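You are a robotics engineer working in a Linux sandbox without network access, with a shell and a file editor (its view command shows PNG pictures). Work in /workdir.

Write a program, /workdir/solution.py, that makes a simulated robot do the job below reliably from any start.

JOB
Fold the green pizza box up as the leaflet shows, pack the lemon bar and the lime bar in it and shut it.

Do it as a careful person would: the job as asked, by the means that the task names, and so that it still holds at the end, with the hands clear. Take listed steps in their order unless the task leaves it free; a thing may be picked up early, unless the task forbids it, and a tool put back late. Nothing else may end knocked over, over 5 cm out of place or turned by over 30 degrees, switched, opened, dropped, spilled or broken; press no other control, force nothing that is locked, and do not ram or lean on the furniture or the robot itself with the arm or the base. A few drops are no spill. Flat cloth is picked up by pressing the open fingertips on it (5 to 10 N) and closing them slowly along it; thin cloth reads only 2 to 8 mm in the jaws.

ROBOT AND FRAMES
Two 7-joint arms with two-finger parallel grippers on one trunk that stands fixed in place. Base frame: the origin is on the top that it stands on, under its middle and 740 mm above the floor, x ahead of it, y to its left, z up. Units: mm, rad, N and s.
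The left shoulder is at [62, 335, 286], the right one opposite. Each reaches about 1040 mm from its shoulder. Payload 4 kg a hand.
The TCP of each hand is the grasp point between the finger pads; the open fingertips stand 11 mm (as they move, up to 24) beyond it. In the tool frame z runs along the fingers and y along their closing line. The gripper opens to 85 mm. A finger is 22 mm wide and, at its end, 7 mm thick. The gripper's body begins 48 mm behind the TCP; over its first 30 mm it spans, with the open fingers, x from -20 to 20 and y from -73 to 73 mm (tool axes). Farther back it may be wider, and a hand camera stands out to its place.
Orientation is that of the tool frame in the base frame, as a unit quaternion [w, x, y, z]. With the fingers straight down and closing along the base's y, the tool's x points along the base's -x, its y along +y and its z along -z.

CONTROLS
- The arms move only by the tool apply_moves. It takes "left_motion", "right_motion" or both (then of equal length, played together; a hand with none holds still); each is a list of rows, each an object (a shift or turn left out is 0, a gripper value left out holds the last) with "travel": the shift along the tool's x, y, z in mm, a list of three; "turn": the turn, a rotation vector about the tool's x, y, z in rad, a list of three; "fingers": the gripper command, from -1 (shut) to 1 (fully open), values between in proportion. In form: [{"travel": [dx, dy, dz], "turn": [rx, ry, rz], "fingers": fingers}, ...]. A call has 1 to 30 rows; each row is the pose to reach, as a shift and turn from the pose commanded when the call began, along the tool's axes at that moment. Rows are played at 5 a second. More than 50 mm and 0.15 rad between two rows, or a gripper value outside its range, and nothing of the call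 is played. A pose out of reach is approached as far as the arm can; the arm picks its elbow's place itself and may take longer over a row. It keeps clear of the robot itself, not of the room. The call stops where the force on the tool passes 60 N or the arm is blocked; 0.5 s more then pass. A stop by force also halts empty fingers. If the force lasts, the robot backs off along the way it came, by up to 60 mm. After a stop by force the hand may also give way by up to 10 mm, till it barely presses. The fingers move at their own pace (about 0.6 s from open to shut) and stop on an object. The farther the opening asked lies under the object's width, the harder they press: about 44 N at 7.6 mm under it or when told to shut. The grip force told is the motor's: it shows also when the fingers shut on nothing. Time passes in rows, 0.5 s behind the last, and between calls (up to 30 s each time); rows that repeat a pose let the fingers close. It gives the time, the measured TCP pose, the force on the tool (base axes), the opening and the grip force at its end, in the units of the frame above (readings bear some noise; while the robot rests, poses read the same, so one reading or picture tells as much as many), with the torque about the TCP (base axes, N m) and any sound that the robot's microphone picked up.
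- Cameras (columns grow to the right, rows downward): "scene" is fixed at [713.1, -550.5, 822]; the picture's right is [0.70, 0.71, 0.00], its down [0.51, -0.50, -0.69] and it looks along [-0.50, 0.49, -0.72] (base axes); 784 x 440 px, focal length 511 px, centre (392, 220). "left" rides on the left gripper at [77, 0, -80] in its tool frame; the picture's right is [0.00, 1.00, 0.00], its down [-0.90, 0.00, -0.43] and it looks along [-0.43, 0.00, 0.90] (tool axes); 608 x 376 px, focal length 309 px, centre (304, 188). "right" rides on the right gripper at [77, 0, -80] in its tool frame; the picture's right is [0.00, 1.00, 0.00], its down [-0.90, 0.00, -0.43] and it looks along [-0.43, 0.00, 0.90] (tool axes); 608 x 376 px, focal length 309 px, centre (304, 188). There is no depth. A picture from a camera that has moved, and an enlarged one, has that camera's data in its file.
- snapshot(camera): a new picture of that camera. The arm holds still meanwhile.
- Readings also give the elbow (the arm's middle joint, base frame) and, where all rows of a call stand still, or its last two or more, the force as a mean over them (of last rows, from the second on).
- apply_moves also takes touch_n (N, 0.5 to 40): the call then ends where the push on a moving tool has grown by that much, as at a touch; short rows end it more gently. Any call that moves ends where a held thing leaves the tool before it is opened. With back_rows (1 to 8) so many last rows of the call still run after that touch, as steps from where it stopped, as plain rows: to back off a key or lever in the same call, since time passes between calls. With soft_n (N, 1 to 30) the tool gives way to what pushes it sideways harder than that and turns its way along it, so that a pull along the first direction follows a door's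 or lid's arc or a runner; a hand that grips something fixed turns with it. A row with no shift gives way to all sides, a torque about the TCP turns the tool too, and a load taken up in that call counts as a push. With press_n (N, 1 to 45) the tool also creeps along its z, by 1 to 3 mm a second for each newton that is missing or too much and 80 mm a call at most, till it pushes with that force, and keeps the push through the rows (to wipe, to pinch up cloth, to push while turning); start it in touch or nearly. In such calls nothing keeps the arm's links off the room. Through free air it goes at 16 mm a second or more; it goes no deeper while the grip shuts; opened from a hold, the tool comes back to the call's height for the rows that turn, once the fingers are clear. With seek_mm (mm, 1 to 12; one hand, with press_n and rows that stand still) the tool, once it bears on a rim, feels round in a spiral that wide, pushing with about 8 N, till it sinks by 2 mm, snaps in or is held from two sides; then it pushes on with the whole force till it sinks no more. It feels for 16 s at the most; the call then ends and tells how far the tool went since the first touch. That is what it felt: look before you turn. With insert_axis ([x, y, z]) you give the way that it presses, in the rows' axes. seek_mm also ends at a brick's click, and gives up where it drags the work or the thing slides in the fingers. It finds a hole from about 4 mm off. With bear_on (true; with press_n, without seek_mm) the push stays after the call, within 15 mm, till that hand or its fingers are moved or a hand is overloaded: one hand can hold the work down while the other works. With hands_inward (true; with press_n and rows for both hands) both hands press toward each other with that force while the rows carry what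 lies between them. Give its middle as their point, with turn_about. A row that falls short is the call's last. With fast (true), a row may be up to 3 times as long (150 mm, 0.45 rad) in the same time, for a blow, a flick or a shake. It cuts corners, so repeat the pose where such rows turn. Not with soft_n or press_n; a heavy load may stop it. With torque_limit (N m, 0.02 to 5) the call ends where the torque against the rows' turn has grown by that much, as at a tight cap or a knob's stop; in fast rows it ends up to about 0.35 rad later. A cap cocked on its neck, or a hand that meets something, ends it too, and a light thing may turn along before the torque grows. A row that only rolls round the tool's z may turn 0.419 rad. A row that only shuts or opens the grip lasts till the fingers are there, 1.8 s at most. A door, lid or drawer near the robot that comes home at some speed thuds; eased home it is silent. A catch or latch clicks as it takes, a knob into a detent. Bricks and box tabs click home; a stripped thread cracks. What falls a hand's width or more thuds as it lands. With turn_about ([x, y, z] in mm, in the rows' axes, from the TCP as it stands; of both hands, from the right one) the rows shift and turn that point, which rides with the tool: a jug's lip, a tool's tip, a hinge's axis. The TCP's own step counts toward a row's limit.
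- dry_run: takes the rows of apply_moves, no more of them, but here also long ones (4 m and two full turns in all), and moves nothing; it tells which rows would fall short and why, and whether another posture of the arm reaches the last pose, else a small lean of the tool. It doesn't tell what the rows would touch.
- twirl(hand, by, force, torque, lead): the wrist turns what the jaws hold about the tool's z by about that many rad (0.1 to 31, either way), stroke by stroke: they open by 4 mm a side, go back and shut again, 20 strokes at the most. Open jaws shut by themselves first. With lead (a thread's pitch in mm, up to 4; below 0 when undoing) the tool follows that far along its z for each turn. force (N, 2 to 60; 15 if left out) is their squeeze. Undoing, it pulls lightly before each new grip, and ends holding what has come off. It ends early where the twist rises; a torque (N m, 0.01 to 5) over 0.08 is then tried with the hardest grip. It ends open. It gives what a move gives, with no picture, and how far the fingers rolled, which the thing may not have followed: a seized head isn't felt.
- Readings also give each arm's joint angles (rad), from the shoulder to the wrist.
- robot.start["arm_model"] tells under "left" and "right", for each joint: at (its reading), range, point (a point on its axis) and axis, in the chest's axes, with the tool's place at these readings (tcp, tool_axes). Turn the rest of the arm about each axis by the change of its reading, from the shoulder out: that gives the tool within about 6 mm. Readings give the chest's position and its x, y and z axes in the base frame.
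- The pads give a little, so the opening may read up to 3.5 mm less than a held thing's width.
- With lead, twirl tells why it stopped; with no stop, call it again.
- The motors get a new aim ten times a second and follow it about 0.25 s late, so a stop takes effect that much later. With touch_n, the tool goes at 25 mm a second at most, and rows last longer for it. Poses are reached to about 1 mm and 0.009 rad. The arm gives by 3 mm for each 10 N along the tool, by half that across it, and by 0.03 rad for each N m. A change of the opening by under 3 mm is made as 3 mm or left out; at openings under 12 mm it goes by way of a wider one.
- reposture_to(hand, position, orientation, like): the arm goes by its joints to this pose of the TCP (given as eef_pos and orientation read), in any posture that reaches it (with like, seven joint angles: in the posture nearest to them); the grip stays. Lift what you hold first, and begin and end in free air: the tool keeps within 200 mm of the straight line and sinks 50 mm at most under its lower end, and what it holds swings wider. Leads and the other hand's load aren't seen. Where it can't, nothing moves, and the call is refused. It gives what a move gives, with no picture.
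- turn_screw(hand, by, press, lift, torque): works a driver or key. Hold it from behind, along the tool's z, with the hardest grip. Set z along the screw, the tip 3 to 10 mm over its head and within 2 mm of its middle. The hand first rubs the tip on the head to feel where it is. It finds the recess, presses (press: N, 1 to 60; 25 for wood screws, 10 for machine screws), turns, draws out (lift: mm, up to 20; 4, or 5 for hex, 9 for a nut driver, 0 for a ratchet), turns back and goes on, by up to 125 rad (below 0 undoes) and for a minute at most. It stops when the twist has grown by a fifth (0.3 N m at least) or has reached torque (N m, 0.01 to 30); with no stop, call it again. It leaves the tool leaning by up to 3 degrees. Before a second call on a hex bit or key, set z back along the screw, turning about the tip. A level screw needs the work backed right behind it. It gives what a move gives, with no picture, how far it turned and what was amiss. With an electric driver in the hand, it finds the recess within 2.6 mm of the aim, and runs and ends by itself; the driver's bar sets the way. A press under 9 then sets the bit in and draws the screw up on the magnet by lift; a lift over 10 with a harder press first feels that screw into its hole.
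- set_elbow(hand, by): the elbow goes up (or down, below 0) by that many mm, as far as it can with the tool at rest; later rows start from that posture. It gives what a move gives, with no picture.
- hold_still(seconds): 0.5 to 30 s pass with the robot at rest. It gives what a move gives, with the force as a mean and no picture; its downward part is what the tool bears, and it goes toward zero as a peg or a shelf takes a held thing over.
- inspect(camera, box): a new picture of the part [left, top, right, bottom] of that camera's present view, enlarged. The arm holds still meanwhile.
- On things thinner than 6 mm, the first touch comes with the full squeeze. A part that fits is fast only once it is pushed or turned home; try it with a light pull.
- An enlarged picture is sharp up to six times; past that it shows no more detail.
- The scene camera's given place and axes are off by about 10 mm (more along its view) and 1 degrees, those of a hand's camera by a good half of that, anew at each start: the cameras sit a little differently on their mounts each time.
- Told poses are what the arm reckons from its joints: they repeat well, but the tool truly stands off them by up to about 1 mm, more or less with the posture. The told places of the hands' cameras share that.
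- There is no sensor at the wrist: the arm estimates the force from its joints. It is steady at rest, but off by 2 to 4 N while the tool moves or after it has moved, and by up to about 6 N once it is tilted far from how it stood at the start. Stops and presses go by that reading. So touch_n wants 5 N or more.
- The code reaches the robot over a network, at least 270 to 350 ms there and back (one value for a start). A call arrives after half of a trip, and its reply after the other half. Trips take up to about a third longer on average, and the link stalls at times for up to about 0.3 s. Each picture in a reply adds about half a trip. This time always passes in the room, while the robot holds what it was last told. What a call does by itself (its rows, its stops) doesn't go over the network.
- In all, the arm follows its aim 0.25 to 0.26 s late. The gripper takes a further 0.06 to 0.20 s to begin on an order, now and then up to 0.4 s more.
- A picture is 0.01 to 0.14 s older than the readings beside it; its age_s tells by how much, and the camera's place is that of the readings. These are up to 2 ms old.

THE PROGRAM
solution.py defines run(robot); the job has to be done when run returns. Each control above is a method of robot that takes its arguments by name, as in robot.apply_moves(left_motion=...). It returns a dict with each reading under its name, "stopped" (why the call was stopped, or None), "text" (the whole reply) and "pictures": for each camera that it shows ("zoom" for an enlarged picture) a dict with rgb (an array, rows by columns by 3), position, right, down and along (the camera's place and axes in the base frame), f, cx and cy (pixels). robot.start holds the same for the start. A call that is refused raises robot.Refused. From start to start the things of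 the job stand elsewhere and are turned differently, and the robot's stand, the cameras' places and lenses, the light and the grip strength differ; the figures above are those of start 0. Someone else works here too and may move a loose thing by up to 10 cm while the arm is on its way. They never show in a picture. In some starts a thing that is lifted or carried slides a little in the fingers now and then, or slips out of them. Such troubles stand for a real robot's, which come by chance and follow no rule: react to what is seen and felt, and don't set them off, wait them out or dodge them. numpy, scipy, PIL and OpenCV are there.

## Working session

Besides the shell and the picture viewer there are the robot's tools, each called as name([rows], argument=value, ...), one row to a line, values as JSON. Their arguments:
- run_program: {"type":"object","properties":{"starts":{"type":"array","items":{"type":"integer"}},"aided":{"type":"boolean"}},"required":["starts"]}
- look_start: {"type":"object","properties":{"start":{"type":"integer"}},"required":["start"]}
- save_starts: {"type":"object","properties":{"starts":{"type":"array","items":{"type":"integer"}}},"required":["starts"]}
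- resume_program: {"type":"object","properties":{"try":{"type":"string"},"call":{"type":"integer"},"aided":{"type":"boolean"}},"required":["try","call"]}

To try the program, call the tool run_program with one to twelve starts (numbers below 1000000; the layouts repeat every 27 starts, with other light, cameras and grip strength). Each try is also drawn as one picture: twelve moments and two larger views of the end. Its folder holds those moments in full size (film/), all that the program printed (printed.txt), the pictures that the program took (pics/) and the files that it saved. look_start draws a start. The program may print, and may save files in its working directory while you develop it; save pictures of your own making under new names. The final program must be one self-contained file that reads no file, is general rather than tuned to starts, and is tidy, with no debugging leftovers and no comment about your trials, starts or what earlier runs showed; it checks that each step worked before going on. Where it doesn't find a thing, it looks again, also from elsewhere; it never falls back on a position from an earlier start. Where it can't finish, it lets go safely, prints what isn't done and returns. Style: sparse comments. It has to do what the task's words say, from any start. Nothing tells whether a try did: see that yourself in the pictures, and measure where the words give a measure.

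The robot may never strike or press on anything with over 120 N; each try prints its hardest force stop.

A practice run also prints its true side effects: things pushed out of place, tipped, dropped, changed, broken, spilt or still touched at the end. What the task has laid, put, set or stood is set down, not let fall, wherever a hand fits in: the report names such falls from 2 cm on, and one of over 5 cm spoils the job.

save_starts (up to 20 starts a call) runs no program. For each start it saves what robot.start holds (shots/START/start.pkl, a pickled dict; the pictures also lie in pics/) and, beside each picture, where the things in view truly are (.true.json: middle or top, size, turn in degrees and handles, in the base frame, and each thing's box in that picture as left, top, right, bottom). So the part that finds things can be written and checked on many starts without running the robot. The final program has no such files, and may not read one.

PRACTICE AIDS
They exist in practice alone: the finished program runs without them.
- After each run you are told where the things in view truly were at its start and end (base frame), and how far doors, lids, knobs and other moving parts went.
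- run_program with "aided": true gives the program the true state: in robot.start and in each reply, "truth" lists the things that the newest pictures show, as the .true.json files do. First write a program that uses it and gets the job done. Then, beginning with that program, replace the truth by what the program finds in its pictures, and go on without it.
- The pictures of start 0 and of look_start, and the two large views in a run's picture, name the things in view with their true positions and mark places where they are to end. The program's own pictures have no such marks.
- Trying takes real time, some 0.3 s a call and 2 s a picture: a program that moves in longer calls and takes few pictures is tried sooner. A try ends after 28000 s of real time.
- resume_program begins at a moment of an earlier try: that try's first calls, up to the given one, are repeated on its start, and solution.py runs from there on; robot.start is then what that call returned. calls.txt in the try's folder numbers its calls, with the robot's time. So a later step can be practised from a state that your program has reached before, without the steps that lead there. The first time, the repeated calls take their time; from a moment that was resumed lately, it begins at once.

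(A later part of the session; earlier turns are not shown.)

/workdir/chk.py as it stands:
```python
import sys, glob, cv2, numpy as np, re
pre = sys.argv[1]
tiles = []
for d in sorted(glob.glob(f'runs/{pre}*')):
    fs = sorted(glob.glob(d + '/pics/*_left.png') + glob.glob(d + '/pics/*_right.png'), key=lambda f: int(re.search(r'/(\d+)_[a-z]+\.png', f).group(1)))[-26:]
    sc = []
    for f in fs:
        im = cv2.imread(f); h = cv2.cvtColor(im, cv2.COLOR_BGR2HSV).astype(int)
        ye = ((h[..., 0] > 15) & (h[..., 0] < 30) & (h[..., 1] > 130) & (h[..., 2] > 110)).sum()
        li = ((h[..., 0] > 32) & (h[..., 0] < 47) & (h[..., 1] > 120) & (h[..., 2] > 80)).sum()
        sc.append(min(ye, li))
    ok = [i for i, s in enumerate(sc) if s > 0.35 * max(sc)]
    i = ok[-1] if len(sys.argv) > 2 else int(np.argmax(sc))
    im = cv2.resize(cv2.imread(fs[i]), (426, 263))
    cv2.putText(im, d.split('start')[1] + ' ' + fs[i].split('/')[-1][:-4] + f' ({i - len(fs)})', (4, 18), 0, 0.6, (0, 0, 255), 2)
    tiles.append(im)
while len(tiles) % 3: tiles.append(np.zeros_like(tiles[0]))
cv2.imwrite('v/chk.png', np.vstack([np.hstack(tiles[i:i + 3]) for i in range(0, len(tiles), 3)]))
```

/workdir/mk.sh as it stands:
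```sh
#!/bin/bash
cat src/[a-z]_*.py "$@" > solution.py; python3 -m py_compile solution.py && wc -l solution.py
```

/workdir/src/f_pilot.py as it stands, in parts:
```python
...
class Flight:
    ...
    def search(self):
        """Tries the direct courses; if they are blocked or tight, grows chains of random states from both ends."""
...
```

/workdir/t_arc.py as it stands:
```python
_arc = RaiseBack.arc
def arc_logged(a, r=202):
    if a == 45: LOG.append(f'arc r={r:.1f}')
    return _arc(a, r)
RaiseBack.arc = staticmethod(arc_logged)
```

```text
truly, parts that move: green pizza box left back ear turns from 90 (shut) to 0 (open) degrees: 0 at the start, -68 to 155.6 on the way, 90 at the end; green pizza box left lid wing turns from 90 (shut) to 0 (open) degrees: 0 at the start, -0.1 to 106.2 on the way, 88.1 at the end; green pizza box left side turns from 90 (shut) to 0 (open) degrees: -0 at the start, -0.1 to 157.7 on the way, 90.9 at the end; green pizza box back wall turns from 90 (shut) to 0 (open) degrees: -0 at the start, -3.2 to 90.5 on the way, 90.5 at the end; green pizza box lid turns from 90 (shut) to 0 (open) degrees: -0 at the start, -0.7 to 91.4 on the way, 91.4 at the end; green pizza box left front ear turns from 90 (shut) to 0 (open) degrees: -0 at the start, -68.1 to 158.2 on the way, 89.6 at the end; green pizza box lid flap turns from 90 (shut) to 0 (open) degrees: 0 at the start, -0.1 to 172 on the way, 101 at the end; green pizza box right lid wing turns from 90 (shut) to 0 (open) degrees: 0 at the start, -0.1 to 101.3 on the way, 87.9 at the end
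The box is folded, holds both bars and is shut.

start 268: the program ran to its end; ended at 920 s after 473 calls; force stops 0; side effects: none; picture: runs/115_start268/film.png
truly, at the start (base frame, mm): green pizza box middle [148.0, -166.0, 2.0], turned -165.0 degrees; lemon bar middle [259.0, 112.0, 10.0], turned 108.0 degrees; green pizza box inside top [149.0, -168.0, 3.0], turned -165.0 degrees; lime bar middle [202.0, 260.0, 10.0], turned 86.0 degrees; green pizza box left lid wing middle [291.0, -348.0, 2.0], turned to 0.0 degrees (shut 90.0, open 0.0); green pizza box left back ear middle [274.0, -244.0, 2.0], turned to 0.0 degrees (shut 90.0, open 0.0); green pizza box left side middle [247.0, -140.0, 2.0], turned to -0.0 degrees (shut 90.0, open 0.0); green pizza box lid middle [202.0, -369.0, 2.0], turned to 0.0 degrees (shut 90.0, open 0.0); green pizza box left front ear middle [220.0, -36.0, 2.0], turned to -0.0 degrees (shut 90.0, open 0.0); green pizza box back wall middle [176.0, -270.0, 2.0], turned to -0.0 degrees (shut 90.0, open 0.0); green pizza box lid flap middle [227.0, -463.0, 2.0], turned to 0.0 degrees (shut 90.0, open 0.0); green pizza box right lid wing middle [114.0, -395.0, 2.0], turned to 0.0 degrees (shut 90.0, open 0.0)
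truly, at the end (base frame, mm): green pizza box inside top [212.0, 96.0, 3.0], turned 180.0 degrees; green pizza box back wall middle [212.0, 16.0, 27.0], turned to 90.5 degrees (shut 90.0, open 0.0); green pizza box lid middle [212.0, 93.0, 50.0], turned to 91.1 degrees (shut 90.0, open 0.0); green pizza box left lid wing middle [285.0, 96.0, 31.0], turned to 88.0 degrees (shut 90.0, open 0.0); green pizza box left side middle [288.0, 98.0, 27.0], turned to 89.9 degrees (shut 90.0, open 0.0); green pizza box right lid wing middle [139.0, 96.0, 31.0], turned to 87.9 degrees (shut 90.0, open 0.0); green pizza box right side middle [135.0, 98.0, 27.0], turned to 89.8 degrees (shut 90.0, open 0.0); green pizza box wall top middle [212.0, 176.0, 53.0], turned to 80.0 degrees (shut 90.0, open 0.0); green pizza box lid flap middle [212.0, 165.0, 28.0], turned to 101.3 degrees (shut 90.0, open 0.0); green pizza box inner wall middle [212.0, 172.0, 29.0], turned to 99.1 degrees (shut 90.0, open 0.0); green pizza box front wall middle [212.0, 179.0, 27.0], turned to 89.5 degrees (shut 90.0, open 0.0)
truly, parts that move: green pizza box left lid wing turns from 90 (shut) to 0 (open) degrees: 0 at the start, -0.1 to 107.8 on the way, 88 at the end; green pizza box left back ear turns from 90 (shut) to 0 (open) degrees: 0 at the start, -71.8 to 157.6 on the way, 90.1 at the end; green pizza box left side turns from 90 (shut) to 0 (open) degrees: -0 at the start, -0.1 to 158.9 on the way, 89.9 at the end; green pizza box lid turns from 90 (shut) to 0 (open) degrees: 0 at the start, -0.7 to 91.1 on the way, 91.1 at the end; green pizza box left front ear turns from 90 (shut) to 0 (open) degrees: -0 at the start, -71.8 to 157.1 on the way, 89.6 at the end; green pizza box back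 wall turns from 90 (shut) to 0 (open) degrees: -0 at the start, -3.6 to 90.5 on the way, 90.5 at the end; green pizza box lid flap turns from 90 (shut) to 0 (open) degrees: 0 at the start, -0.1 to 172 on the way, 101.3 at the end; green pizza box right lid wing turns from 90 (shut) to 0 (open) degrees: 0 at the start, -0.1 to 100.5 on the way, 87.9 at the end
The box is folded, holds both bars and is shut.

start 269: the program ran to its end; ended at 841 s after 442 calls; force stops 1, the hardest at 60 N; side effects: none; picture: runs/115_start269/film.png
truly, at the start (base frame, mm): green pizza box middle [203.0, -123.0, 2.0], turned 179.0 degrees; lemon bar middle [242.0, 140.0, 10.0], turned -119.0 degrees; green pizza box inside top [203.0, -125.0, 3.0], turned 179.0 degrees; lime bar middle [19.0, 144.0, 10.0], turned 160.0 degrees; green pizza box left back ear middle [303.0, -231.0, 2.0], turned to 0.0 degrees (shut 90.0, open 0.0); green pizza box left side middle [305.0, -125.0, 2.0], turned to -0.0 degrees (shut 90.0, open 0.0); green pizza box left lid wing middle [291.0, -337.0, 2.0], turned to 0.0 degrees (shut 90.0, open 0.0); green pizza box left front ear middle [307.0, -17.0, 2.0], turned to -0.0 degrees (shut 90.0, open 0.0); green pizza box back wall middle [201.0, -230.0, 2.0], turned to -0.0 degrees (shut 90.0, open 0.0); green pizza box inner wall middle [206.0, 42.0, 2.0], turned to 0.0 degrees (shut 90.0, open 0.0); green pizza box lid middle [200.0, -332.0, 2.0], turned to 0.0 degrees (shut 90.0, open 0.0); green pizza box wall top middle [205.0, 13.0, 2.0], turned to -0.0 degrees (shut 90.0, open 0.0); green pizza box front wall middle [205.0, -16.0, 2.0], turned to -0.0 degrees (shut 90.0, open 0.0)
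truly, at the end (base frame, mm): green pizza box inside top [214.0, 94.0, 3.0], turned 180.0 degrees; green pizza box back wall middle [214.0, 14.0, 27.0], turned to 90.5 degrees (shut 90.0, open 0.0); green pizza box lid middle [214.0, 91.0, 50.0], turned to 91.2 degrees (shut 90.0, open 0.0); green pizza box left lid wing middle [287.0, 93.0, 31.0], turned to 88.0 degrees (shut 90.0, open 0.0); green pizza box left side middle [291.0, 95.0, 27.0], turned to 89.9 degrees (shut 90.0, open 0.0); green pizza box right lid wing middle [141.0, 94.0, 31.0], turned to 87.9 degrees (shut 90.0, open 0.0); green pizza box right side middle [138.0, 96.0, 27.0], turned to 89.8 degrees (shut 90.0, open 0.0); green pizza box wall top middle [214.0, 174.0, 53.0], turned to 80.4 degrees (shut 90.0, open 0.0); green pizza box lid flap middle [214.0, 162.0, 28.0], turned to 101.3 degrees (shut 90.0, open 0.0); green pizza box inner wall middle [214.0, 170.0, 28.0], turned to 98.7 degrees (shut 90.0, open 0.0); green pizza box front wall middle [214.0, 177.0, 27.0], turned to 89.5 degrees (shut 90.0, open 0.0)
truly, parts that move: green pizza box left back ear turns from 90 (shut) to 0 (open) degrees: 0 at the start, -69.1 to 155 on the way, 90 at the end; green pizza box left side turns from 90 (shut) to 0 (open) degrees: -0 at the start, -0.1 to 158 on the way, 89.9 at the end; green pizza box left lid wing turns from 90 (shut) to 0 (open) degrees: 0 at the start, -0.1 to 104.9 on the way, 88 at the end; green pizza box left front ear turns from 90 (shut) to 0 (open) degrees: -0 at the start, -69.1 to 156.6 on the way, 89.6 at the end; green pizza box back wall turns from 90 (shut) to 0 (open) degrees: -0 at the start, -3.7 to 90.5 on the way, 90.5 at the end; green pizza box inner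 wall turns from 90 (shut) to 0 (open) degrees: 0 at the start, 0 to 112.3 on the way, 98.7 at the end; green pizza box lid turns from 90 (shut) to 0 (open) degrees: 0 at the start, -0.8 to 91.2 on the way, 91.2 at the end; green pizza box wall top turns from 90 (shut) to 0 (open) degrees: -0 at the start, -0 to 81 on the way, 80.4 at the end
The box is folded, holds both bars and is shut.
```

```bash
cd /workdir && python3 chk.py 115 last; grep -n -i -B3 -A3 "force" runs/115_start269/calls.txt | cut -c1-220 | head -30; wc -l runs/115_start269/calls.txt; tail -n 5 runs/115_start269/calls.txt | cut -c1-200
```

```text
442 runs/115_start269/calls.txt
438 837.0 s apply_moves
439 837.4 s dry_run
440 839.8 s apply_moves
441 840.2 s snapshot
442 840.8 s snapshot
```

View /workdir/v/chk.png

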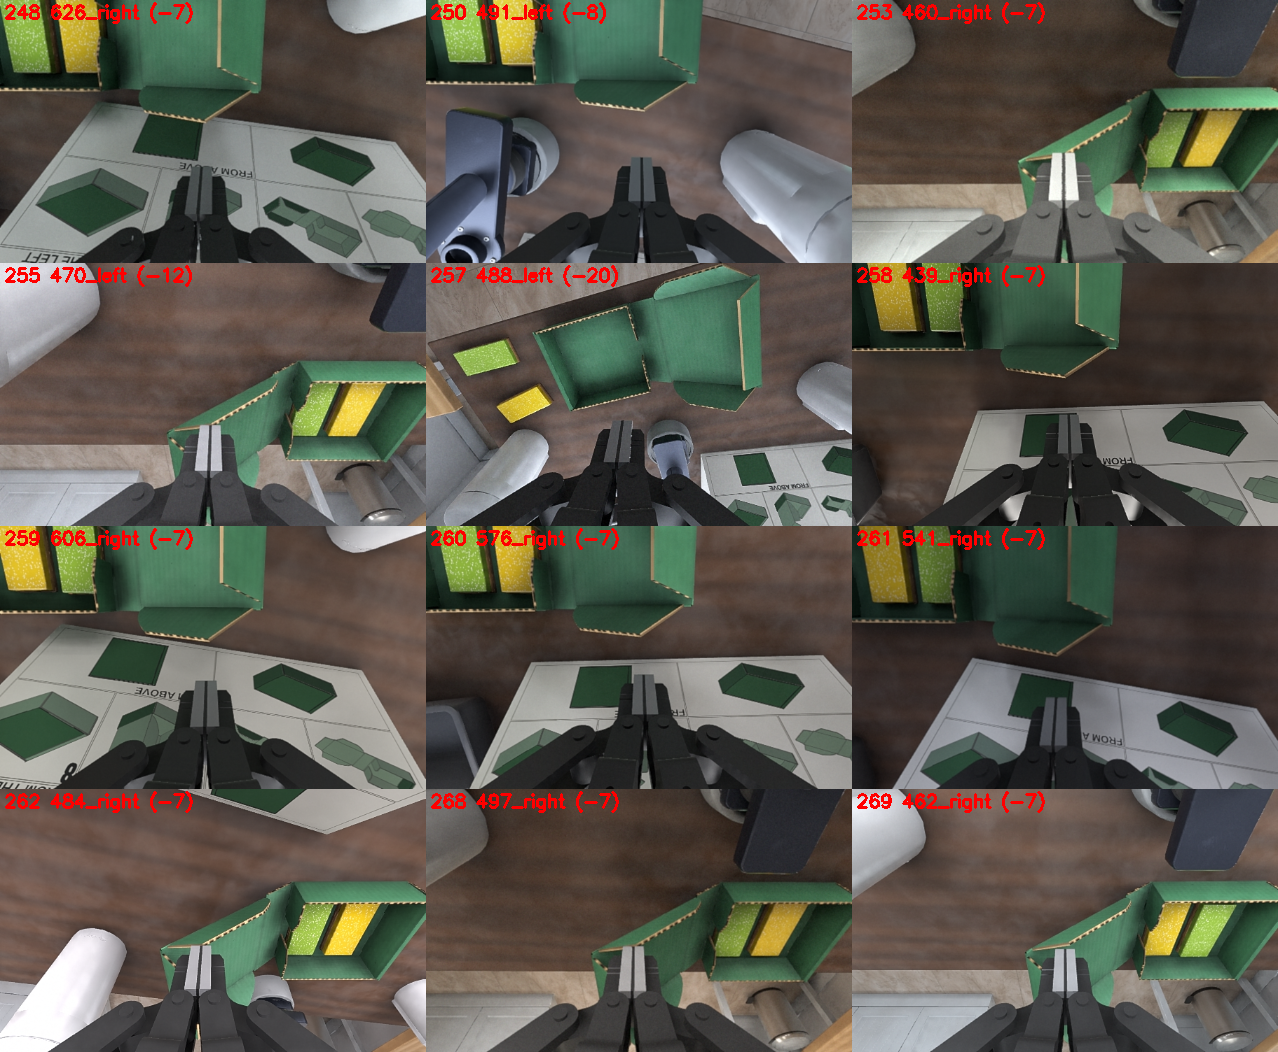

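```bash
cd /workdir && python3 - <<'E'
import glob,re,cv2,numpy as np
fs=sorted(glob.glob('runs/115_start257/pics/*_left.png')+glob.glob('runs/115_start257/pics/*_right.png'),key=lambda f:int(re.search(r'/(\d+)_[a-z]+\.png',f).group(1)))[-12:]
t=[]
for f in fs:
    im=cv2.resize(cv2.imread(f),(380,235)); cv2.putText(im,f.split('/')[-1][:-4],(4,18),0,0.6,(0,0,255),2); t.append(im)
cv2.imwrite('v/c257.png',np.vstack([np.hstack(t[i:i+4]) for i in range(0,12,4)]))
E
ls runs/115_start269; cat runs/115_start269/printed.txt | head; awk '{print $2, $4}' runs/115_start269/calls.txt | tail -n 45 | tr '\n' ';' | cut -c1-1500
```

```text
calls.txt
film
film.png
pics
printed.txt
solution.py
The box is folded, holds both bars and is shut.
761.4 hold_still;762.8 hold_still;764.4 apply_moves;766.1 apply_moves;767.5 hold_still;768.9 hold_still;770.2 hold_still;771.5 apply_moves;771.9 dry_run;775.4 apply_moves;777.0 apply_moves;778.7 apply_moves;780.4 apply_moves;782.2 apply_moves;782.5 snapshot;783.1 snapshot;784.2 dry_run;788.5 apply_moves;788.9 snapshot;789.4 snapshot;790.2 dry_run;791.7 apply_moves;793.8 apply_moves;800.7 apply_moves;802.4 apply_moves;808.2 hold_still;809.9 apply_moves;811.2 apply_moves;811.7 dry_run;814.4 apply_moves;814.8 snapshot;815.4 snapshot;817.7 dry_run;820.4 apply_moves;820.8 snapshot;821.4 snapshot;822.2 dry_run;828.4 apply_moves;834.3 hold_still;835.7 apply_moves;837.0 apply_moves;837.4 dry_run;839.8 apply_moves;840.2 snapshot;840.8 snapshot;
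```

View /workdir/v/c257.png

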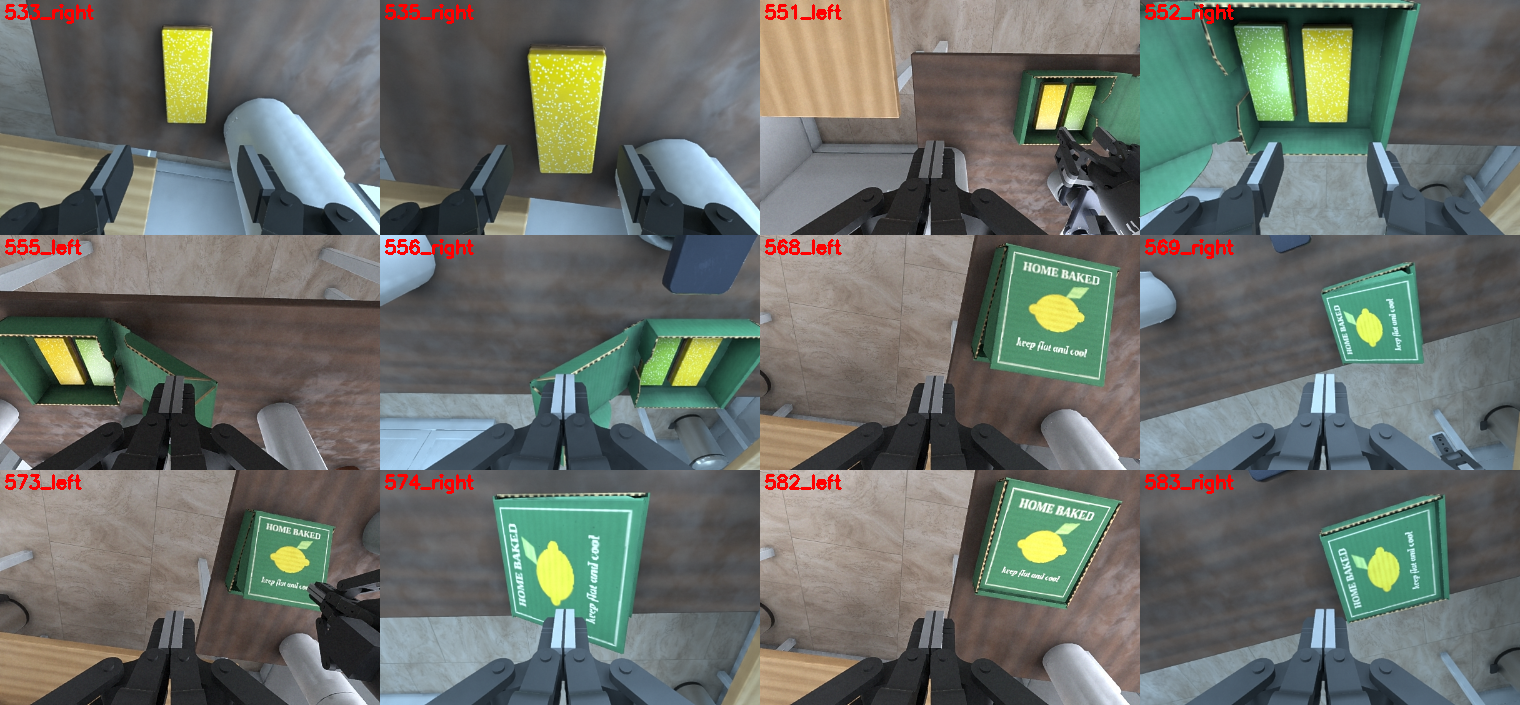

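View /workdir/runs/115_start269/film.png

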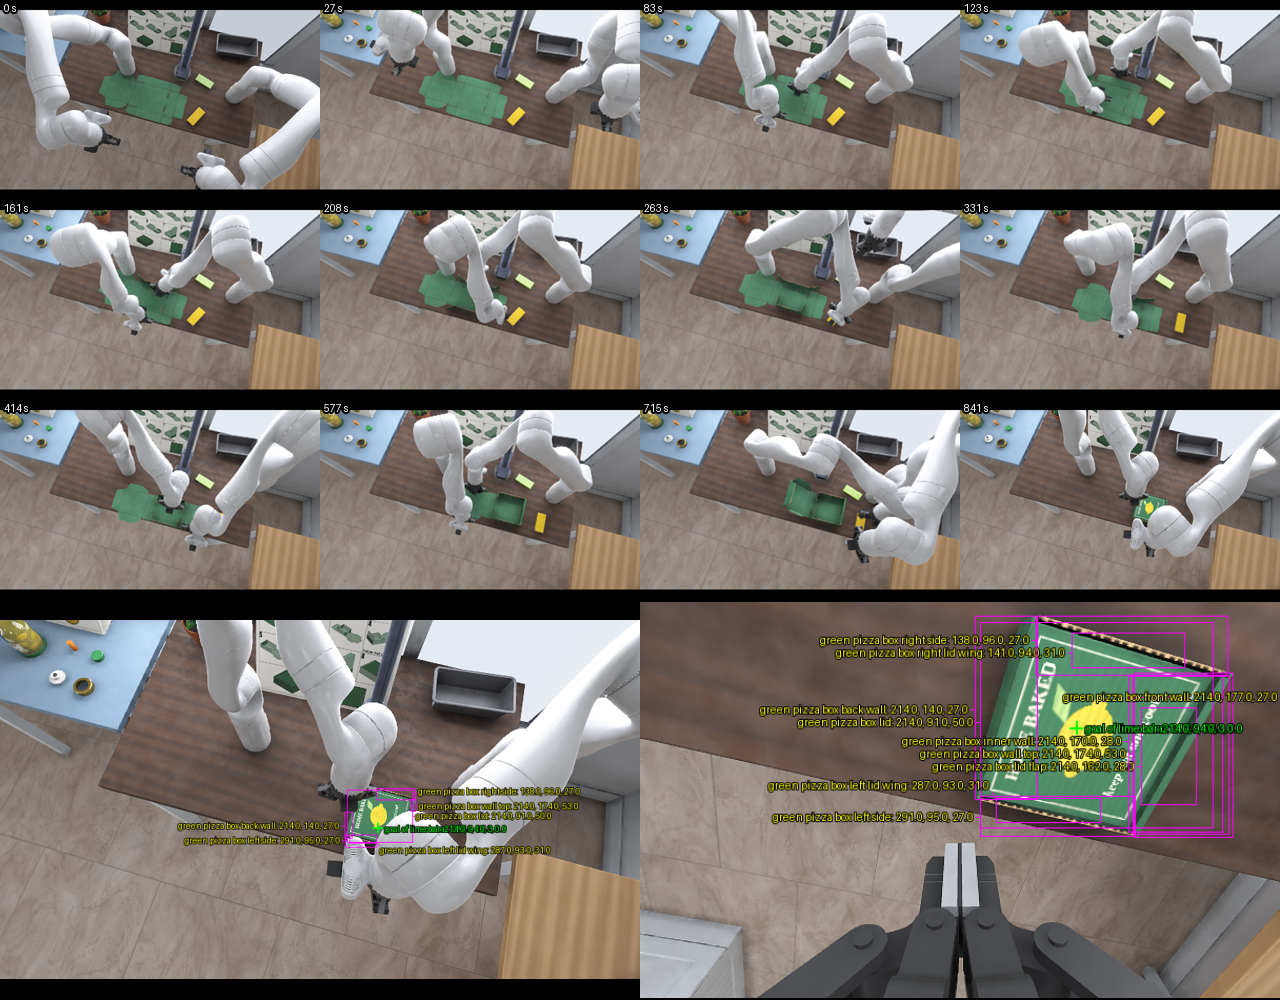

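```bash
cd /workdir && ./mk.sh t_aid.py t_arc.py
```

```text
2381 solution.py
```

run_program(starts=[269,1193,1204,1195,1206,1190,1203,1207], aided=true)

```text
start 269: the program ran to its end; ended at 834 s after 430 calls; force stops 0; side effects: none; picture: runs/116_start269/film.png
truly, at the start (base frame, mm): green pizza box middle [203.0, -123.0, 2.0], turned 179.0 degrees; lemon bar middle [242.0, 140.0, 10.0], turned -119.0 degrees; green pizza box inside top [203.0, -125.0, 3.0], turned 179.0 degrees; lime bar middle [19.0, 144.0, 10.0], turned 160.0 degrees; green pizza box left back ear middle [303.0, -231.0, 2.0], turned to 0.0 degrees (shut 90.0, open 0.0); green pizza box left side middle [305.0, -125.0, 2.0], turned to -0.0 degrees (shut 90.0, open 0.0); green pizza box left lid wing middle [291.0, -337.0, 2.0], turned to 0.0 degrees (shut 90.0, open 0.0); green pizza box left front ear middle [307.0, -17.0, 2.0], turned to -0.0 degrees (shut 90.0, open 0.0); green pizza box back wall middle [201.0, -230.0, 2.0], turned to -0.0 degrees (shut 90.0, open 0.0); green pizza box inner wall middle [206.0, 42.0, 2.0], turned to 0.0 degrees (shut 90.0, open 0.0); green pizza box lid middle [200.0, -332.0, 2.0], turned to 0.0 degrees (shut 90.0, open 0.0); green pizza box wall top middle [205.0, 13.0, 2.0], turned to -0.0 degrees (shut 90.0, open 0.0); green pizza box front wall middle [205.0, -16.0, 2.0], turned to -0.0 degrees (shut 90.0, open 0.0)
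truly, at the end (base frame, mm): green pizza box inside top [211.0, 93.0, 3.0], turned -179.0 degrees; green pizza box back wall middle [212.0, 13.0, 27.0], turned to 90.5 degrees (shut 90.0, open 0.0); green pizza box lid middle [211.0, 90.0, 50.0], turned to 91.3 degrees (shut 90.0, open 0.0); green pizza box left lid wing middle [284.0, 93.0, 30.0], turned to 88.0 degrees (shut 90.0, open 0.0); green pizza box left side middle [288.0, 95.0, 27.0], turned to 90.0 degrees (shut 90.0, open 0.0); green pizza box right lid wing middle [139.0, 92.0, 30.0], turned to 88.0 degrees (shut 90.0, open 0.0); green pizza box right side middle [135.0, 94.0, 27.0], turned to 90.3 degrees (shut 90.0, open 0.0); green pizza box wall top middle [210.0, 173.0, 53.0], turned to 79.4 degrees (shut 90.0, open 0.0); green pizza box lid flap middle [211.0, 162.0, 27.0], turned to 101.1 degrees (shut 90.0, open 0.0); green pizza box inner wall middle [210.0, 169.0, 29.0], turned to 99.7 degrees (shut 90.0, open 0.0); green pizza box front wall middle [210.0, 176.0, 27.0], turned to 89.6 degrees (shut 90.0, open 0.0)
truly, parts that move: green pizza box left back ear turns from 90 (shut) to 0 (open) degrees: 0 at the start, -71.2 to 155.4 on the way, 90 at the end; green pizza box left side turns from 90 (shut) to 0 (open) degrees: -0 at the start, -0.1 to 158.7 on the way, 90 at the end; green pizza box left lid wing turns from 90 (shut) to 0 (open) degrees: 0 at the start, -0.1 to 104 on the way, 88 at the end; green pizza box left front ear turns from 90 (shut) to 0 (open) degrees: -0 at the start, -71.2 to 156.5 on the way, 89.6 at the end; green pizza box back wall turns from 90 (shut) to 0 (open) degrees: -0 at the start, -4.5 to 90.5 on the way, 90.5 at the end; green pizza box inner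 wall turns from 90 (shut) to 0 (open) degrees: 0 at the start, 0 to 111.9 on the way, 99.7 at the end; green pizza box lid turns from 90 (shut) to 0 (open) degrees: 0 at the start, -0.7 to 91.3 on the way, 91.3 at the end; green pizza box wall top turns from 90 (shut) to 0 (open) degrees: -0 at the start, -0.1 to 80.2 on the way, 79.4 at the end
The box is folded, holds both bars and is shut.

start 1193: the program ran to its end; ended at 1092 s after 569 calls; force stops 0; side effects: none; picture: runs/116_start1193/film.png
truly, at the start (base frame, mm): green pizza box middle [50.0, 179.0, 2.0], turned 5.0 degrees; lemon bar middle [18.0, -181.0, 10.0], turned 175.0 degrees; green pizza box inside top [50.0, 180.0, 3.0], turned 5.0 degrees; lime bar middle [272.0, -172.0, 10.0], turned 82.0 degrees; loaf tin middle [445.0, -230.0, 35.0], turned -84.0 degrees; leaflet middle [343.0, 240.0, 133.0], turned -86.0 degrees; green pizza box right side middle [152.0, 187.0, 2.0], turned to -0.0 degrees (shut 90.0, open 0.0); green pizza box right front ear middle [161.0, 80.0, 2.0], turned to -0.0 degrees (shut 90.0, open 0.0); green pizza box right back ear middle [143.0, 294.0, 2.0], turned to 0.0 degrees (shut 90.0, open 0.0)
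truly, at the end (base frame, mm): green pizza box inside top [185.0, -73.0, 3.0], turned 12.0 degrees; green pizza box lid middle [184.0, -70.0, 50.0], turned to 91.4 degrees (shut 90.0, open 0.0); green pizza box left lid wing middle [114.0, -88.0, 30.0], turned to 87.9 degrees (shut 90.0, open 0.0); green pizza box right lid wing middle [256.0, -58.0, 30.0], turned to 88.0 degrees (shut 90.0, open 0.0); green pizza box right side middle [260.0, -59.0, 27.0], turned to 90.0 degrees (shut 90.0, open 0.0); green pizza box left side middle [110.0, -90.0, 27.0], turned to 89.4 degrees (shut 90.0, open 0.0); green pizza box back wall middle [169.0, 5.0, 27.0], turned to 90.5 degrees (shut 90.0, open 0.0); green pizza box wall top middle [201.0, -152.0, 53.0], turned to 80.0 degrees (shut 90.0, open 0.0); green pizza box lid flap middle [199.0, -140.0, 27.0], turned to 101.2 degrees (shut 90.0, open 0.0); green pizza box inner wall middle [200.0, -148.0, 29.0], turned to 99.1 degrees (shut 90.0, open 0.0); green pizza box front wall middle [202.0, -155.0, 27.0], turned to 89.5 degrees (shut 90.0, open 0.0); loaf tin middle [445.0, -230.0, 35.0], turned -84.0 degrees; leaflet middle [343.0, 240.0, 133.0], turned -86.0 degrees
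truly, parts that move: green pizza box right side turns from 90 (shut) to 0 (open) degrees: -0 at the start, -0.1 to 154.5 on the way, 90 at the end; green pizza box right front ear turns from 90 (shut) to 0 (open) degrees: -0 at the start, -57.8 to 159.5 on the way, 89.6 at the end; green pizza box right back ear turns from 90 (shut) to 0 (open) degrees: 0 at the start, -57.8 to 157.3 on the way, 90 at the end; green pizza box front wall turns from 90 (shut) to 0 (open) degrees: -0 at the start, -0.1 to 90.5 on the way, 89.5 at the end; green pizza box back wall turns from 90 (shut) to 0 (open) degrees: -0 at the start, -3.2 to 90.5 on the way, 90.5 at the end; green pizza box wall top turns from 90 (shut) to 0 (open) degrees: -0 at the start, -0 to 80.8 on the way, 80 at the end; green pizza box inner wall turns from 90 (shut) to 0 (open) degrees: 0 at the start, 0 to 106.2 on the way, 99.1 at the end; green pizza box right lid wing turns from 90 (shut) to 0 (open) degrees: 0 at the start, -0.1 to 101.6 on the way, 88 at the end
The box is folded, holds both bars and is shut.

start 1204: the program ran to its end; ended at 1291 s after 634 calls; force stops 0; side effects: none; picture: runs/116_start1204/film.png
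truly, at the start (base frame, mm): green pizza box middle [48.0, 151.0, 2.0], turned 2.0 degrees; lemon bar middle [58.0, -177.0, 10.0], turned 4.0 degrees; green pizza box inside top [48.0, 152.0, 3.0], turned 2.0 degrees; lime bar middle [263.0, -208.0, 10.0], turned -58.0 degrees; leaflet middle [357.0, 196.0, 133.0], turned -87.0 degrees; loaf tin middle [445.0, -230.0, 35.0], turned -84.0 degrees; green pizza box right front ear middle [154.0, 46.0, 2.0], turned to -0.0 degrees (shut 90.0, open 0.0); green pizza box right side middle [151.0, 154.0, 2.0], turned to -0.0 degrees (shut 90.0, open 0.0)
truly, at the end (base frame, mm): green pizza box middle [181.0, -52.0, 2.0], turned 12.0 degrees; green pizza box lid middle [180.0, -47.0, 50.0], turned to 91.4 degrees (shut 90.0, open 0.0); green pizza box right lid wing middle [252.0, -35.0, 30.0], turned to 87.9 degrees (shut 90.0, open 0.0); green pizza box right side middle [256.0, -36.0, 27.0], turned to 89.5 degrees (shut 90.0, open 0.0); green pizza box wall top middle [197.0, -129.0, 53.0], turned to 78.9 degrees (shut 90.0, open 0.0); green pizza box back wall middle [165.0, 28.0, 27.0], turned to 90.5 degrees (shut 90.0, open 0.0); green pizza box right front ear middle [244.0, -119.0, 27.0], turned to 89.6 degrees (shut 90.0, open 0.0); green pizza box inner wall middle [197.0, -125.0, 29.0], turned to 100.1 degrees (shut 90.0, open 0.0); green pizza box front wall middle [198.0, -132.0, 27.0], turned to 89.6 degrees (shut 90.0, open 0.0); green pizza box left lid wing middle [110.0, -65.0, 30.0], turned to 88.1 degrees (shut 90.0, open 0.0); green pizza box left side middle [107.0, -67.0, 27.0], turned to 91.0 degrees (shut 90.0, open 0.0); leaflet middle [357.0, 196.0, 133.0], turned -87.0 degrees; loaf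 tin middle [445.0, -230.0, 35.0], turned -84.0 degrees
truly, parts that move: green pizza box right front ear turns from 90 (shut) to 0 (open) degrees: -0 at the start, -57.4 to 149.8 on the way, 89.6 at the end; green pizza box right side turns from 90 (shut) to 0 (open) degrees: -0 at the start, -0.1 to 154.4 on the way, 89.5 at the end; green pizza box back wall turns from 90 (shut) to 0 (open) degrees: -0 at the start, -2.9 to 90.5 on the way, 90.5 at the end; green pizza box front wall turns from 90 (shut) to 0 (open) degrees: -0 at the start, -0.2 to 90.1 on the way, 89.6 at the end; green pizza box right lid wing turns from 90 (shut) to 0 (open) degrees: 0 at the start, -0.1 to 104.8 on the way, 87.9 at the end; green pizza box wall top turns from 90 (shut) to 0 (open) degrees: -0 at the start, -0.1 to 80.9 on the way, 78.9 at the end; green pizza box inner wall turns from 90 (shut) to 0 (open) degrees: 0 at the start, 0 to 107.5 on the way, 100.1 at the end; green pizza box right back ear turns from 90 (shut) to 0 (open) degrees: 0 at the start, -57.4 to 158.1 on the way, 90.7 at the end
The box is folded, holds both bars and is shut.

start 1195: the program ran to its end; ended at 1033 s after 557 calls; force stops 0; side effects: none; picture: runs/116_start1195/film.png
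truly, at the start (base frame, mm): green pizza box middle [101.0, -161.0, 2.0], turned -172.0 degrees; lemon bar middle [104.0, 98.0, 10.0], turned 91.0 degrees; green pizza box inside top [101.0, -163.0, 3.0], turned -172.0 degrees; lime bar middle [70.0, 198.0, 10.0], turned 117.0 degrees; green pizza box left lid wing middle [220.0, -360.0, 2.0], turned to 0.0 degrees (shut 90.0, open 0.0); green pizza box left front ear middle [188.0, -41.0, 2.0], turned to -0.0 degrees (shut 90.0, open 0.0); green pizza box lid flap middle [141.0, -465.0, 2.0], turned to 0.0 degrees (shut 90.0, open 0.0); green pizza box left side middle [202.0, -148.0, 2.0], turned to -0.0 degrees (shut 90.0, open 0.0); green pizza box lid middle [128.0, -369.0, 2.0], turned to 0.0 degrees (shut 90.0, open 0.0); green pizza box left back ear middle [216.0, -254.0, 2.0], turned to 0.0 degrees (shut 90.0, open 0.0)
truly, at the end (base frame, mm): green pizza box middle [166.0, 72.0, 2.0], turned -168.0 degrees; green pizza box inside top [166.0, 70.0, 3.0], turned -168.0 degrees; green pizza box lid middle [167.0, 67.0, 51.0], turned to 91.0 degrees (shut 90.0, open 0.0); green pizza box back wall middle [183.0, -8.0, 27.0], turned to 90.5 degrees (shut 90.0, open 0.0); green pizza box right lid wing middle [95.0, 55.0, 31.0], turned to 88.0 degrees (shut 90.0, open 0.0); green pizza box left lid wing middle [237.0, 85.0, 31.0], turned to 88.0 degrees (shut 90.0, open 0.0); green pizza box wall top middle [149.0, 149.0, 53.0], turned to 79.6 degrees (shut 90.0, open 0.0); green pizza box right side middle [91.0, 56.0, 27.0], turned to 90.2 degrees (shut 90.0, open 0.0); green pizza box left side middle [241.0, 88.0, 27.0], turned to 89.9 degrees (shut 90.0, open 0.0); green pizza box lid flap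 middle [152.0, 138.0, 28.0], turned to 100.1 degrees (shut 90.0, open 0.0); green pizza box inner wall middle [150.0, 145.0, 29.0], turned to 99.4 degrees (shut 90.0, open 0.0); green pizza box front wall middle [149.0, 152.0, 27.0], turned to 89.5 degrees (shut 90.0, open 0.0); green pizza box right front ear middle [103.0, 139.0, 27.0], turned to 89.6 degrees (shut 90.0, open 0.0)
truly, parts that move: green pizza box left lid wing turns from 90 (shut) to 0 (open) degrees: 0 at the start, -0.1 to 103.5 on the way, 88 at the end; green pizza box left front ear turns from 90 (shut) to 0 (open) degrees: -0 at the start, -70.2 to 159.1 on the way, 89.6 at the end; green pizza box lid flap turns from 90 (shut) to 0 (open) degrees: 0 at the start, 0 to 171.3 on the way, 100.1 at the end; green pizza box left side turns from 90 (shut) to 0 (open) degrees: -0 at the start, -0.1 to 158.3 on the way, 89.9 at the end; green pizza box lid turns from 90 (shut) to 0 (open) degrees: 0 at the start, -0.8 to 91 on the way, 91 at the end; green pizza box left back ear turns from 90 (shut) to 0 (open) degrees: 0 at the start, -70.1 to 158.3 on the way, 90.5 at the end; green pizza box inner wall turns from 90 (shut) to 0 (open) degrees: 0 at the start, 0 to 113.8 on the way, 99.4 at the end; green pizza box back wall turns from 90 (shut) to 0 (open) degrees: -0 at the start, -3.1 to 90.5 on the way, 90.5 at the end
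The box is folded, holds both bars and is shut.

start 1206: the program ran to its end; ended at 971 s after 503 calls; force stops 0; side effects: none; picture: runs/116_start1206/film.png
truly, at the start (base frame, mm): green pizza box middle [167.0, 1.0, 2.0], turned 12.0 degrees; lemon bar middle [-5.0, -216.0, 10.0], turned -19.0 degrees; green pizza box inside top [167.0, 2.0, 3.0], turned 12.0 degrees; lime bar middle [181.0, -254.0, 10.0], turned -12.0 degrees; loaf tin middle [495.0, -280.0, 35.0], turned -84.0 degrees; leaflet middle [440.0, 198.0, 133.0], turned -100.0 degrees; green pizza box right front ear middle [289.0, -84.0, 2.0], turned to -0.0 degrees (shut 90.0, open 0.0); green pizza box right side middle [268.0, 21.0, 2.0], turned to -0.0 degrees (shut 90.0, open 0.0)
truly, at the end (base frame, mm): green pizza box inside top [181.0, -73.0, 3.0], turned 0.0 degrees; green pizza box lid middle [181.0, -70.0, 50.0], turned to 91.4 degrees (shut 90.0, open 0.0); green pizza box left lid wing middle [108.0, -72.0, 30.0], turned to 88.0 degrees (shut 90.0, open 0.0); green pizza box left side middle [104.0, -74.0, 27.0], turned to 89.9 degrees (shut 90.0, open 0.0); green pizza box right lid wing middle [253.0, -73.0, 30.0], turned to 88.0 degrees (shut 90.0, open 0.0); green pizza box right side middle [257.0, -75.0, 27.0], turned to 89.9 degrees (shut 90.0, open 0.0); green pizza box back wall middle [181.0, 7.0, 27.0], turned to 90.5 degrees (shut 90.0, open 0.0); green pizza box wall top middle [180.0, -153.0, 53.0], turned to 79.1 degrees (shut 90.0, open 0.0); green pizza box lid flap middle [180.0, -141.0, 27.0], turned to 101.2 degrees (shut 90.0, open 0.0); green pizza box inner wall middle [180.0, -149.0, 29.0], turned to 99.9 degrees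 (shut 90.0, open 0.0); green pizza box front wall middle [180.0, -156.0, 27.0], turned to 89.6 degrees (shut 90.0, open 0.0); leaflet middle [440.0, 198.0, 133.0], turned -100.0 degrees; loaf tin middle [495.0, -280.0, 35.0], turned -84.0 degrees
truly, parts that move: green pizza box right front ear turns from 90 (shut) to 0 (open) degrees: -0 at the start, -69.3 to 160.5 on the way, 89.6 at the end; green pizza box right side turns from 90 (shut) to 0 (open) degrees: -0 at the start, -0 to 158.1 on the way, 89.9 at the end; green pizza box lid turns from 90 (shut) to 0 (open) degrees: 0 at the start, -0.8 to 91.4 on the way, 91.4 at the end; green pizza box right lid wing turns from 90 (shut) to 0 (open) degrees: 0 at the start, -0.1 to 104.7 on the way, 88 at the end; green pizza box back wall turns from 90 (shut) to 0 (open) degrees: -0 at the start, -3.2 to 90.5 on the way, 90.5 at the end; green pizza box right back ear turns from 90 (shut) to 0 (open) degrees: 0 at the start, -68.6 to 156.4 on the way, 90.1 at the end; green pizza box lid flap turns from 90 (shut) to 0 (open) degrees: 0 at the start, -0.1 to 172 on the way, 101.2 at the end; green pizza box left lid wing turns from 90 (shut) to 0 (open) degrees: 0 at the start, -0.1 to 105.5 on the way, 88 at the end
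The box is folded, holds both bars and is shut.

start 1190: the program ran to its end; ended at 885 s after 449 calls; force stops 0; side effects: none; picture: runs/116_start1190/film.png
truly, at the start (base frame, mm): green pizza box middle [166.0, 53.0, 2.0], turned -17.0 degrees; lemon bar middle [26.0, -195.0, 10.0], turned 34.0 degrees; green pizza box inside top [166.0, 55.0, 3.0], turned -17.0 degrees; lime bar middle [173.0, -292.0, 10.0], turned -170.0 degrees; leaflet middle [440.0, 133.0, 133.0], turned -93.0 degrees; loaf tin middle [495.0, -280.0, 35.0], turned -84.0 degrees; green pizza box right side middle [264.0, 24.0, 2.0], turned to -0.0 degrees (shut 90.0, open 0.0); green pizza box right front ear middle [233.0, -79.0, 2.0], turned to -0.0 degrees (shut 90.0, open 0.0); green pizza box right back ear middle [294.0, 127.0, 2.0], turned to 0.0 degrees (shut 90.0, open 0.0); green pizza box front wall middle [135.0, -49.0, 2.0], turned to -0.0 degrees (shut 90.0, open 0.0); green pizza box wall top middle [127.0, -77.0, 2.0], turned to -0.0 degrees (shut 90.0, open 0.0); green pizza box inner wall middle [119.0, -104.0, 2.0], turned to 0.0 degrees (shut 90.0, open 0.0); green pizza box back wall middle [196.0, 156.0, 2.0], turned to -0.0 degrees (shut 90.0, open 0.0); green pizza box right lid wing middle [314.0, 231.0, 2.0], turned to 0.0 degrees (shut 90.0, open 0.0)
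truly, at the end (base frame, mm): green pizza box inside top [198.0, -115.0, 3.0], turned 0.0 degrees; green pizza box back wall middle [199.0, -35.0, 27.0], turned to 90.5 degrees (shut 90.0, open 0.0); green pizza box lid middle [198.0, -112.0, 50.0], turned to 91.3 degrees (shut 90.0, open 0.0); green pizza box right lid wing middle [271.0, -115.0, 30.0], turned to 88.0 degrees (shut 90.0, open 0.0); green pizza box right side middle [275.0, -117.0, 27.0], turned to 90.5 degrees (shut 90.0, open 0.0); leaflet middle [440.0, 133.0, 133.0], turned -93.0 degrees; green pizza box left lid wing middle [126.0, -114.0, 30.0], turned to 88.0 degrees (shut 90.0, open 0.0); green pizza box left side middle [122.0, -116.0, 27.0], turned to 89.9 degrees (shut 90.0, open 0.0); green pizza box wall top middle [198.0, -195.0, 53.0], turned to 80.1 degrees (shut 90.0, open 0.0); green pizza box lid flap middle [198.0, -184.0, 27.0], turned to 101.2 degrees (shut 90.0, open 0.0); green pizza box inner wall middle [198.0, -191.0, 28.0], turned to 98.9 degrees (shut 90.0, open 0.0); green pizza box front wall middle [198.0, -198.0, 27.0], turned to 89.5 degrees (shut 90.0, open 0.0); loaf tin middle [495.0, -280.0, 35.0], turned -84.0 degrees
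truly, parts that move: green pizza box right side turns from 90 (shut) to 0 (open) degrees: -0 at the start, -0.1 to 158 on the way, 90.5 at the end; green pizza box right front ear turns from 90 (shut) to 0 (open) degrees: -0 at the start, -67.7 to 156.8 on the way, 89.6 at the end; green pizza box right back ear turns from 90 (shut) to 0 (open) degrees: 0 at the start, -69.2 to 161.2 on the way, 92.6 at the end; green pizza box front wall turns from 90 (shut) to 0 (open) degrees: -0 at the start, -0.1 to 90.5 on the way, 89.5 at the end; green pizza box wall top turns from 90 (shut) to 0 (open) degrees: -0 at the start, -0 to 80.9 on the way, 80.1 at the end; green pizza box inner wall turns from 90 (shut) to 0 (open) degrees: 0 at the start, 0 to 111.7 on the way, 98.9 at the end; green pizza box back wall turns from 90 (shut) to 0 (open) degrees: -0 at the start, -3.4 to 90.5 on the way, 90.5 at the end; green pizza box right lid wing turns from 90 (shut) to 0 (open) degrees: 0 at the start, -0.1 to 103.3 on the way, 88 at the end
The box is folded, holds both bars and is shut.

start 1203: the program ran to its end; ended at 828 s after 413 calls; force stops 0; side effects: none; picture: runs/116_start1203/film.png
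truly, at the start (base frame, mm): green pizza box middle [217.0, 118.0, 2.0], turned 17.0 degrees; lemon bar middle [22.0, -172.0, 10.0], turned -178.0 degrees; green pizza box inside top [216.0, 120.0, 3.0], turned 17.0 degrees; lime bar middle [317.0, -205.0, 10.0], turned 129.0 degrees; leaflet middle [467.0, 216.0, 133.0], turned -87.0 degrees; loaf tin middle [495.0, -280.0, 35.0], turned -84.0 degrees; green pizza box right side middle [315.0, 148.0, 2.0], turned to -0.0 degrees (shut 90.0, open 0.0); green pizza box right front ear middle [346.0, 45.0, 2.0], turned to -0.0 degrees (shut 90.0, open 0.0); green pizza box right back ear middle [284.0, 250.0, 2.0], turned to 0.0 degrees (shut 90.0, open 0.0); green pizza box front wall middle [248.0, 15.0, 2.0], turned to -0.0 degrees (shut 90.0, open 0.0); green pizza box back wall middle [186.0, 221.0, 2.0], turned to -0.0 degrees (shut 90.0, open 0.0); green pizza box wall top middle [256.0, -12.0, 2.0], turned to -0.0 degrees (shut 90.0, open 0.0); green pizza box right lid wing middle [243.0, 348.0, 2.0], turned to 0.0 degrees (shut 90.0, open 0.0); green pizza box inner wall middle [264.0, -39.0, 2.0], turned to 0.0 degrees (shut 90.0, open 0.0); green pizza box lid middle [156.0, 318.0, 2.0], turned to 0.0 degrees (shut 90.0, open 0.0); green pizza box left side middle [119.0, 89.0, 2.0], turned to -0.0 degrees (shut 90.0, open 0.0)
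truly, at the end (base frame, mm): green pizza box right lid wing middle [289.0, -71.0, 31.0], turned to 88.1 degrees (shut 90.0, open 0.0); green pizza box lid middle [216.0, -70.0, 50.0], turned to 91.2 degrees (shut 90.0, open 0.0); green pizza box right side middle [292.0, -73.0, 27.0], turned to 90.9 degrees (shut 90.0, open 0.0); green pizza box left lid wing middle [143.0, -74.0, 31.0], turned to 88.0 degrees (shut 90.0, open 0.0); green pizza box left side middle [140.0, -76.0, 27.0], turned to 90.0 degrees (shut 90.0, open 0.0); green pizza box wall top middle [218.0, -153.0, 53.0], turned to 79.9 degrees (shut 90.0, open 0.0); green pizza box back wall middle [215.0, 7.0, 27.0], turned to 90.5 degrees (shut 90.0, open 0.0); green pizza box lid flap middle [217.0, -142.0, 28.0], turned to 101.3 degrees (shut 90.0, open 0.0); green pizza box inner wall middle [218.0, -149.0, 29.0], turned to 99.1 degrees (shut 90.0, open 0.0); green pizza box front wall middle [218.0, -156.0, 27.0], turned to 89.5 degrees (shut 90.0, open 0.0); leaflet middle [467.0, 216.0, 133.0], turned -87.0 degrees; loaf tin middle [495.0, -280.0, 35.0], turned -84.0 degrees
truly, parts that move: green pizza box right side turns from 90 (shut) to 0 (open) degrees: -0 at the start, -0.1 to 158.3 on the way, 90.9 at the end; green pizza box right front ear turns from 90 (shut) to 0 (open) degrees: -0 at the start, -70 to 156.4 on the way, 89.6 at the end; green pizza box right back ear turns from 90 (shut) to 0 (open) degrees: 0 at the start, -68.5 to 151.2 on the way, 90 at the end; green pizza box front wall turns from 90 (shut) to 0 (open) degrees: -0 at the start, -0.2 to 90.5 on the way, 89.5 at the end; green pizza box back wall turns from 90 (shut) to 0 (open) degrees: -0 at the start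, -3.3 to 90.5 on the way, 90.5 at the end; green pizza box wall top turns from 90 (shut) to 0 (open) degrees: -0 at the start, -0 to 80.3 on the way, 79.9 at the end; green pizza box right lid wing turns from 90 (shut) to 0 (open) degrees: 0 at the start, -0.1 to 109.2 on the way, 88.1 at the end; green pizza box inner wall turns from 90 (shut) to 0 (open) degrees: 0 at the start, 0 to 108.9 on the way, 99.1 at the end
The box is folded, holds both bars and is shut.

start 1207: the program ran to its end; ended at 964 s after 503 calls; force stops 0; side effects: none; picture: runs/116_start1207/film.png
truly, at the start (base frame, mm): green pizza box middle [161.0, 138.0, 2.0], turned -3.0 degrees; lemon bar middle [216.0, -281.0, 10.0], turned 22.0 degrees; green pizza box inside top [161.0, 139.0, 3.0], turned -3.0 degrees; lime bar middle [42.0, -147.0, 10.0], turned 68.0 degrees; loaf tin middle [495.0, -280.0, 35.0], turned -84.0 degrees; leaflet middle [430.0, 244.0, 133.0], turned -93.0 degrees; green pizza box right side middle [263.0, 131.0, 2.0], turned to -0.0 degrees (shut 90.0, open 0.0); green pizza box right front ear middle [256.0, 24.0, 2.0], turned to -0.0 degrees (shut 90.0, open 0.0); green pizza box right back ear middle [269.0, 238.0, 2.0], turned to 0.0 degrees (shut 90.0, open 0.0); green pizza box front wall middle [154.0, 30.0, 2.0], turned to -0.0 degrees (shut 90.0, open 0.0); green pizza box right lid wing middle [265.0, 344.0, 2.0], turned to 0.0 degrees (shut 90.0, open 0.0); green pizza box wall top middle [153.0, 2.0, 2.0], turned to -0.0 degrees (shut 90.0, open 0.0); green pizza box back wall middle [167.0, 245.0, 2.0], turned to -0.0 degrees (shut 90.0, open 0.0)
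truly, at the end (base frame, mm): green pizza box inside top [217.0, -50.0, 3.0], turned 13.0 degrees; green pizza box left lid wing middle [146.0, -66.0, 31.0], turned to 88.0 degrees (shut 90.0, open 0.0); green pizza box left side middle [143.0, -69.0, 27.0], turned to 90.1 degrees (shut 90.0, open 0.0); green pizza box lid middle [217.0, -47.0, 50.0], turned to 91.2 degrees (shut 90.0, open 0.0); green pizza box back wall middle [199.0, 28.0, 27.0], turned to 90.5 degrees (shut 90.0, open 0.0); green pizza box wall top middle [236.0, -128.0, 53.0], turned to 79.1 degrees (shut 90.0, open 0.0); green pizza box lid flap middle [233.0, -117.0, 27.0], turned to 100.6 degrees (shut 90.0, open 0.0); green pizza box inner wall middle [235.0, -124.0, 29.0], turned to 99.9 degrees (shut 90.0, open 0.0); green pizza box front wall middle [237.0, -131.0, 27.0], turned to 89.6 degrees (shut 90.0, open 0.0); green pizza box right lid wing middle [288.0, -33.0, 31.0], turned to 88.1 degrees (shut 90.0, open 0.0); green pizza box right side middle [292.0, -34.0, 27.0], turned to 91.0 degrees (shut 90.0, open 0.0); leaflet middle [430.0, 244.0, 133.0], turned -93.0 degrees; loaf tin middle [495.0, -280.0, 35.0], turned -84.0 degrees
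truly, parts that move: green pizza box right side turns from 90 (shut) to 0 (open) degrees: -0 at the start, -0.1 to 159.1 on the way, 91 at the end; green pizza box right front ear turns from 90 (shut) to 0 (open) degrees: -0 at the start, -72.6 to 153.3 on the way, 89.6 at the end; green pizza box right back ear turns from 90 (shut) to 0 (open) degrees: 0 at the start, -72.6 to 155.5 on the way, 90 at the end; green pizza box front wall turns from 90 (shut) to 0 (open) degrees: -0 at the start, -0.2 to 90.3 on the way, 89.6 at the end; green pizza box right lid wing turns from 90 (shut) to 0 (open) degrees: 0 at the start, -0.1 to 107.8 on the way, 88.1 at the end; green pizza box wall top turns from 90 (shut) to 0 (open) degrees: -0 at the start, -0 to 81.1 on the way, 79.1 at the end; green pizza box back wall turns from 90 (shut) to 0 (open) degrees: -0 at the start, -3.2 to 90.5 on the way, 90.5 at the end; green pizza box left side turns from 90 (shut) to 0 (open) degrees: -0 at the start, -0.1 to 156.7 on the way, 90.1 at the end
The box is folded, holds both bars and is shut.
```

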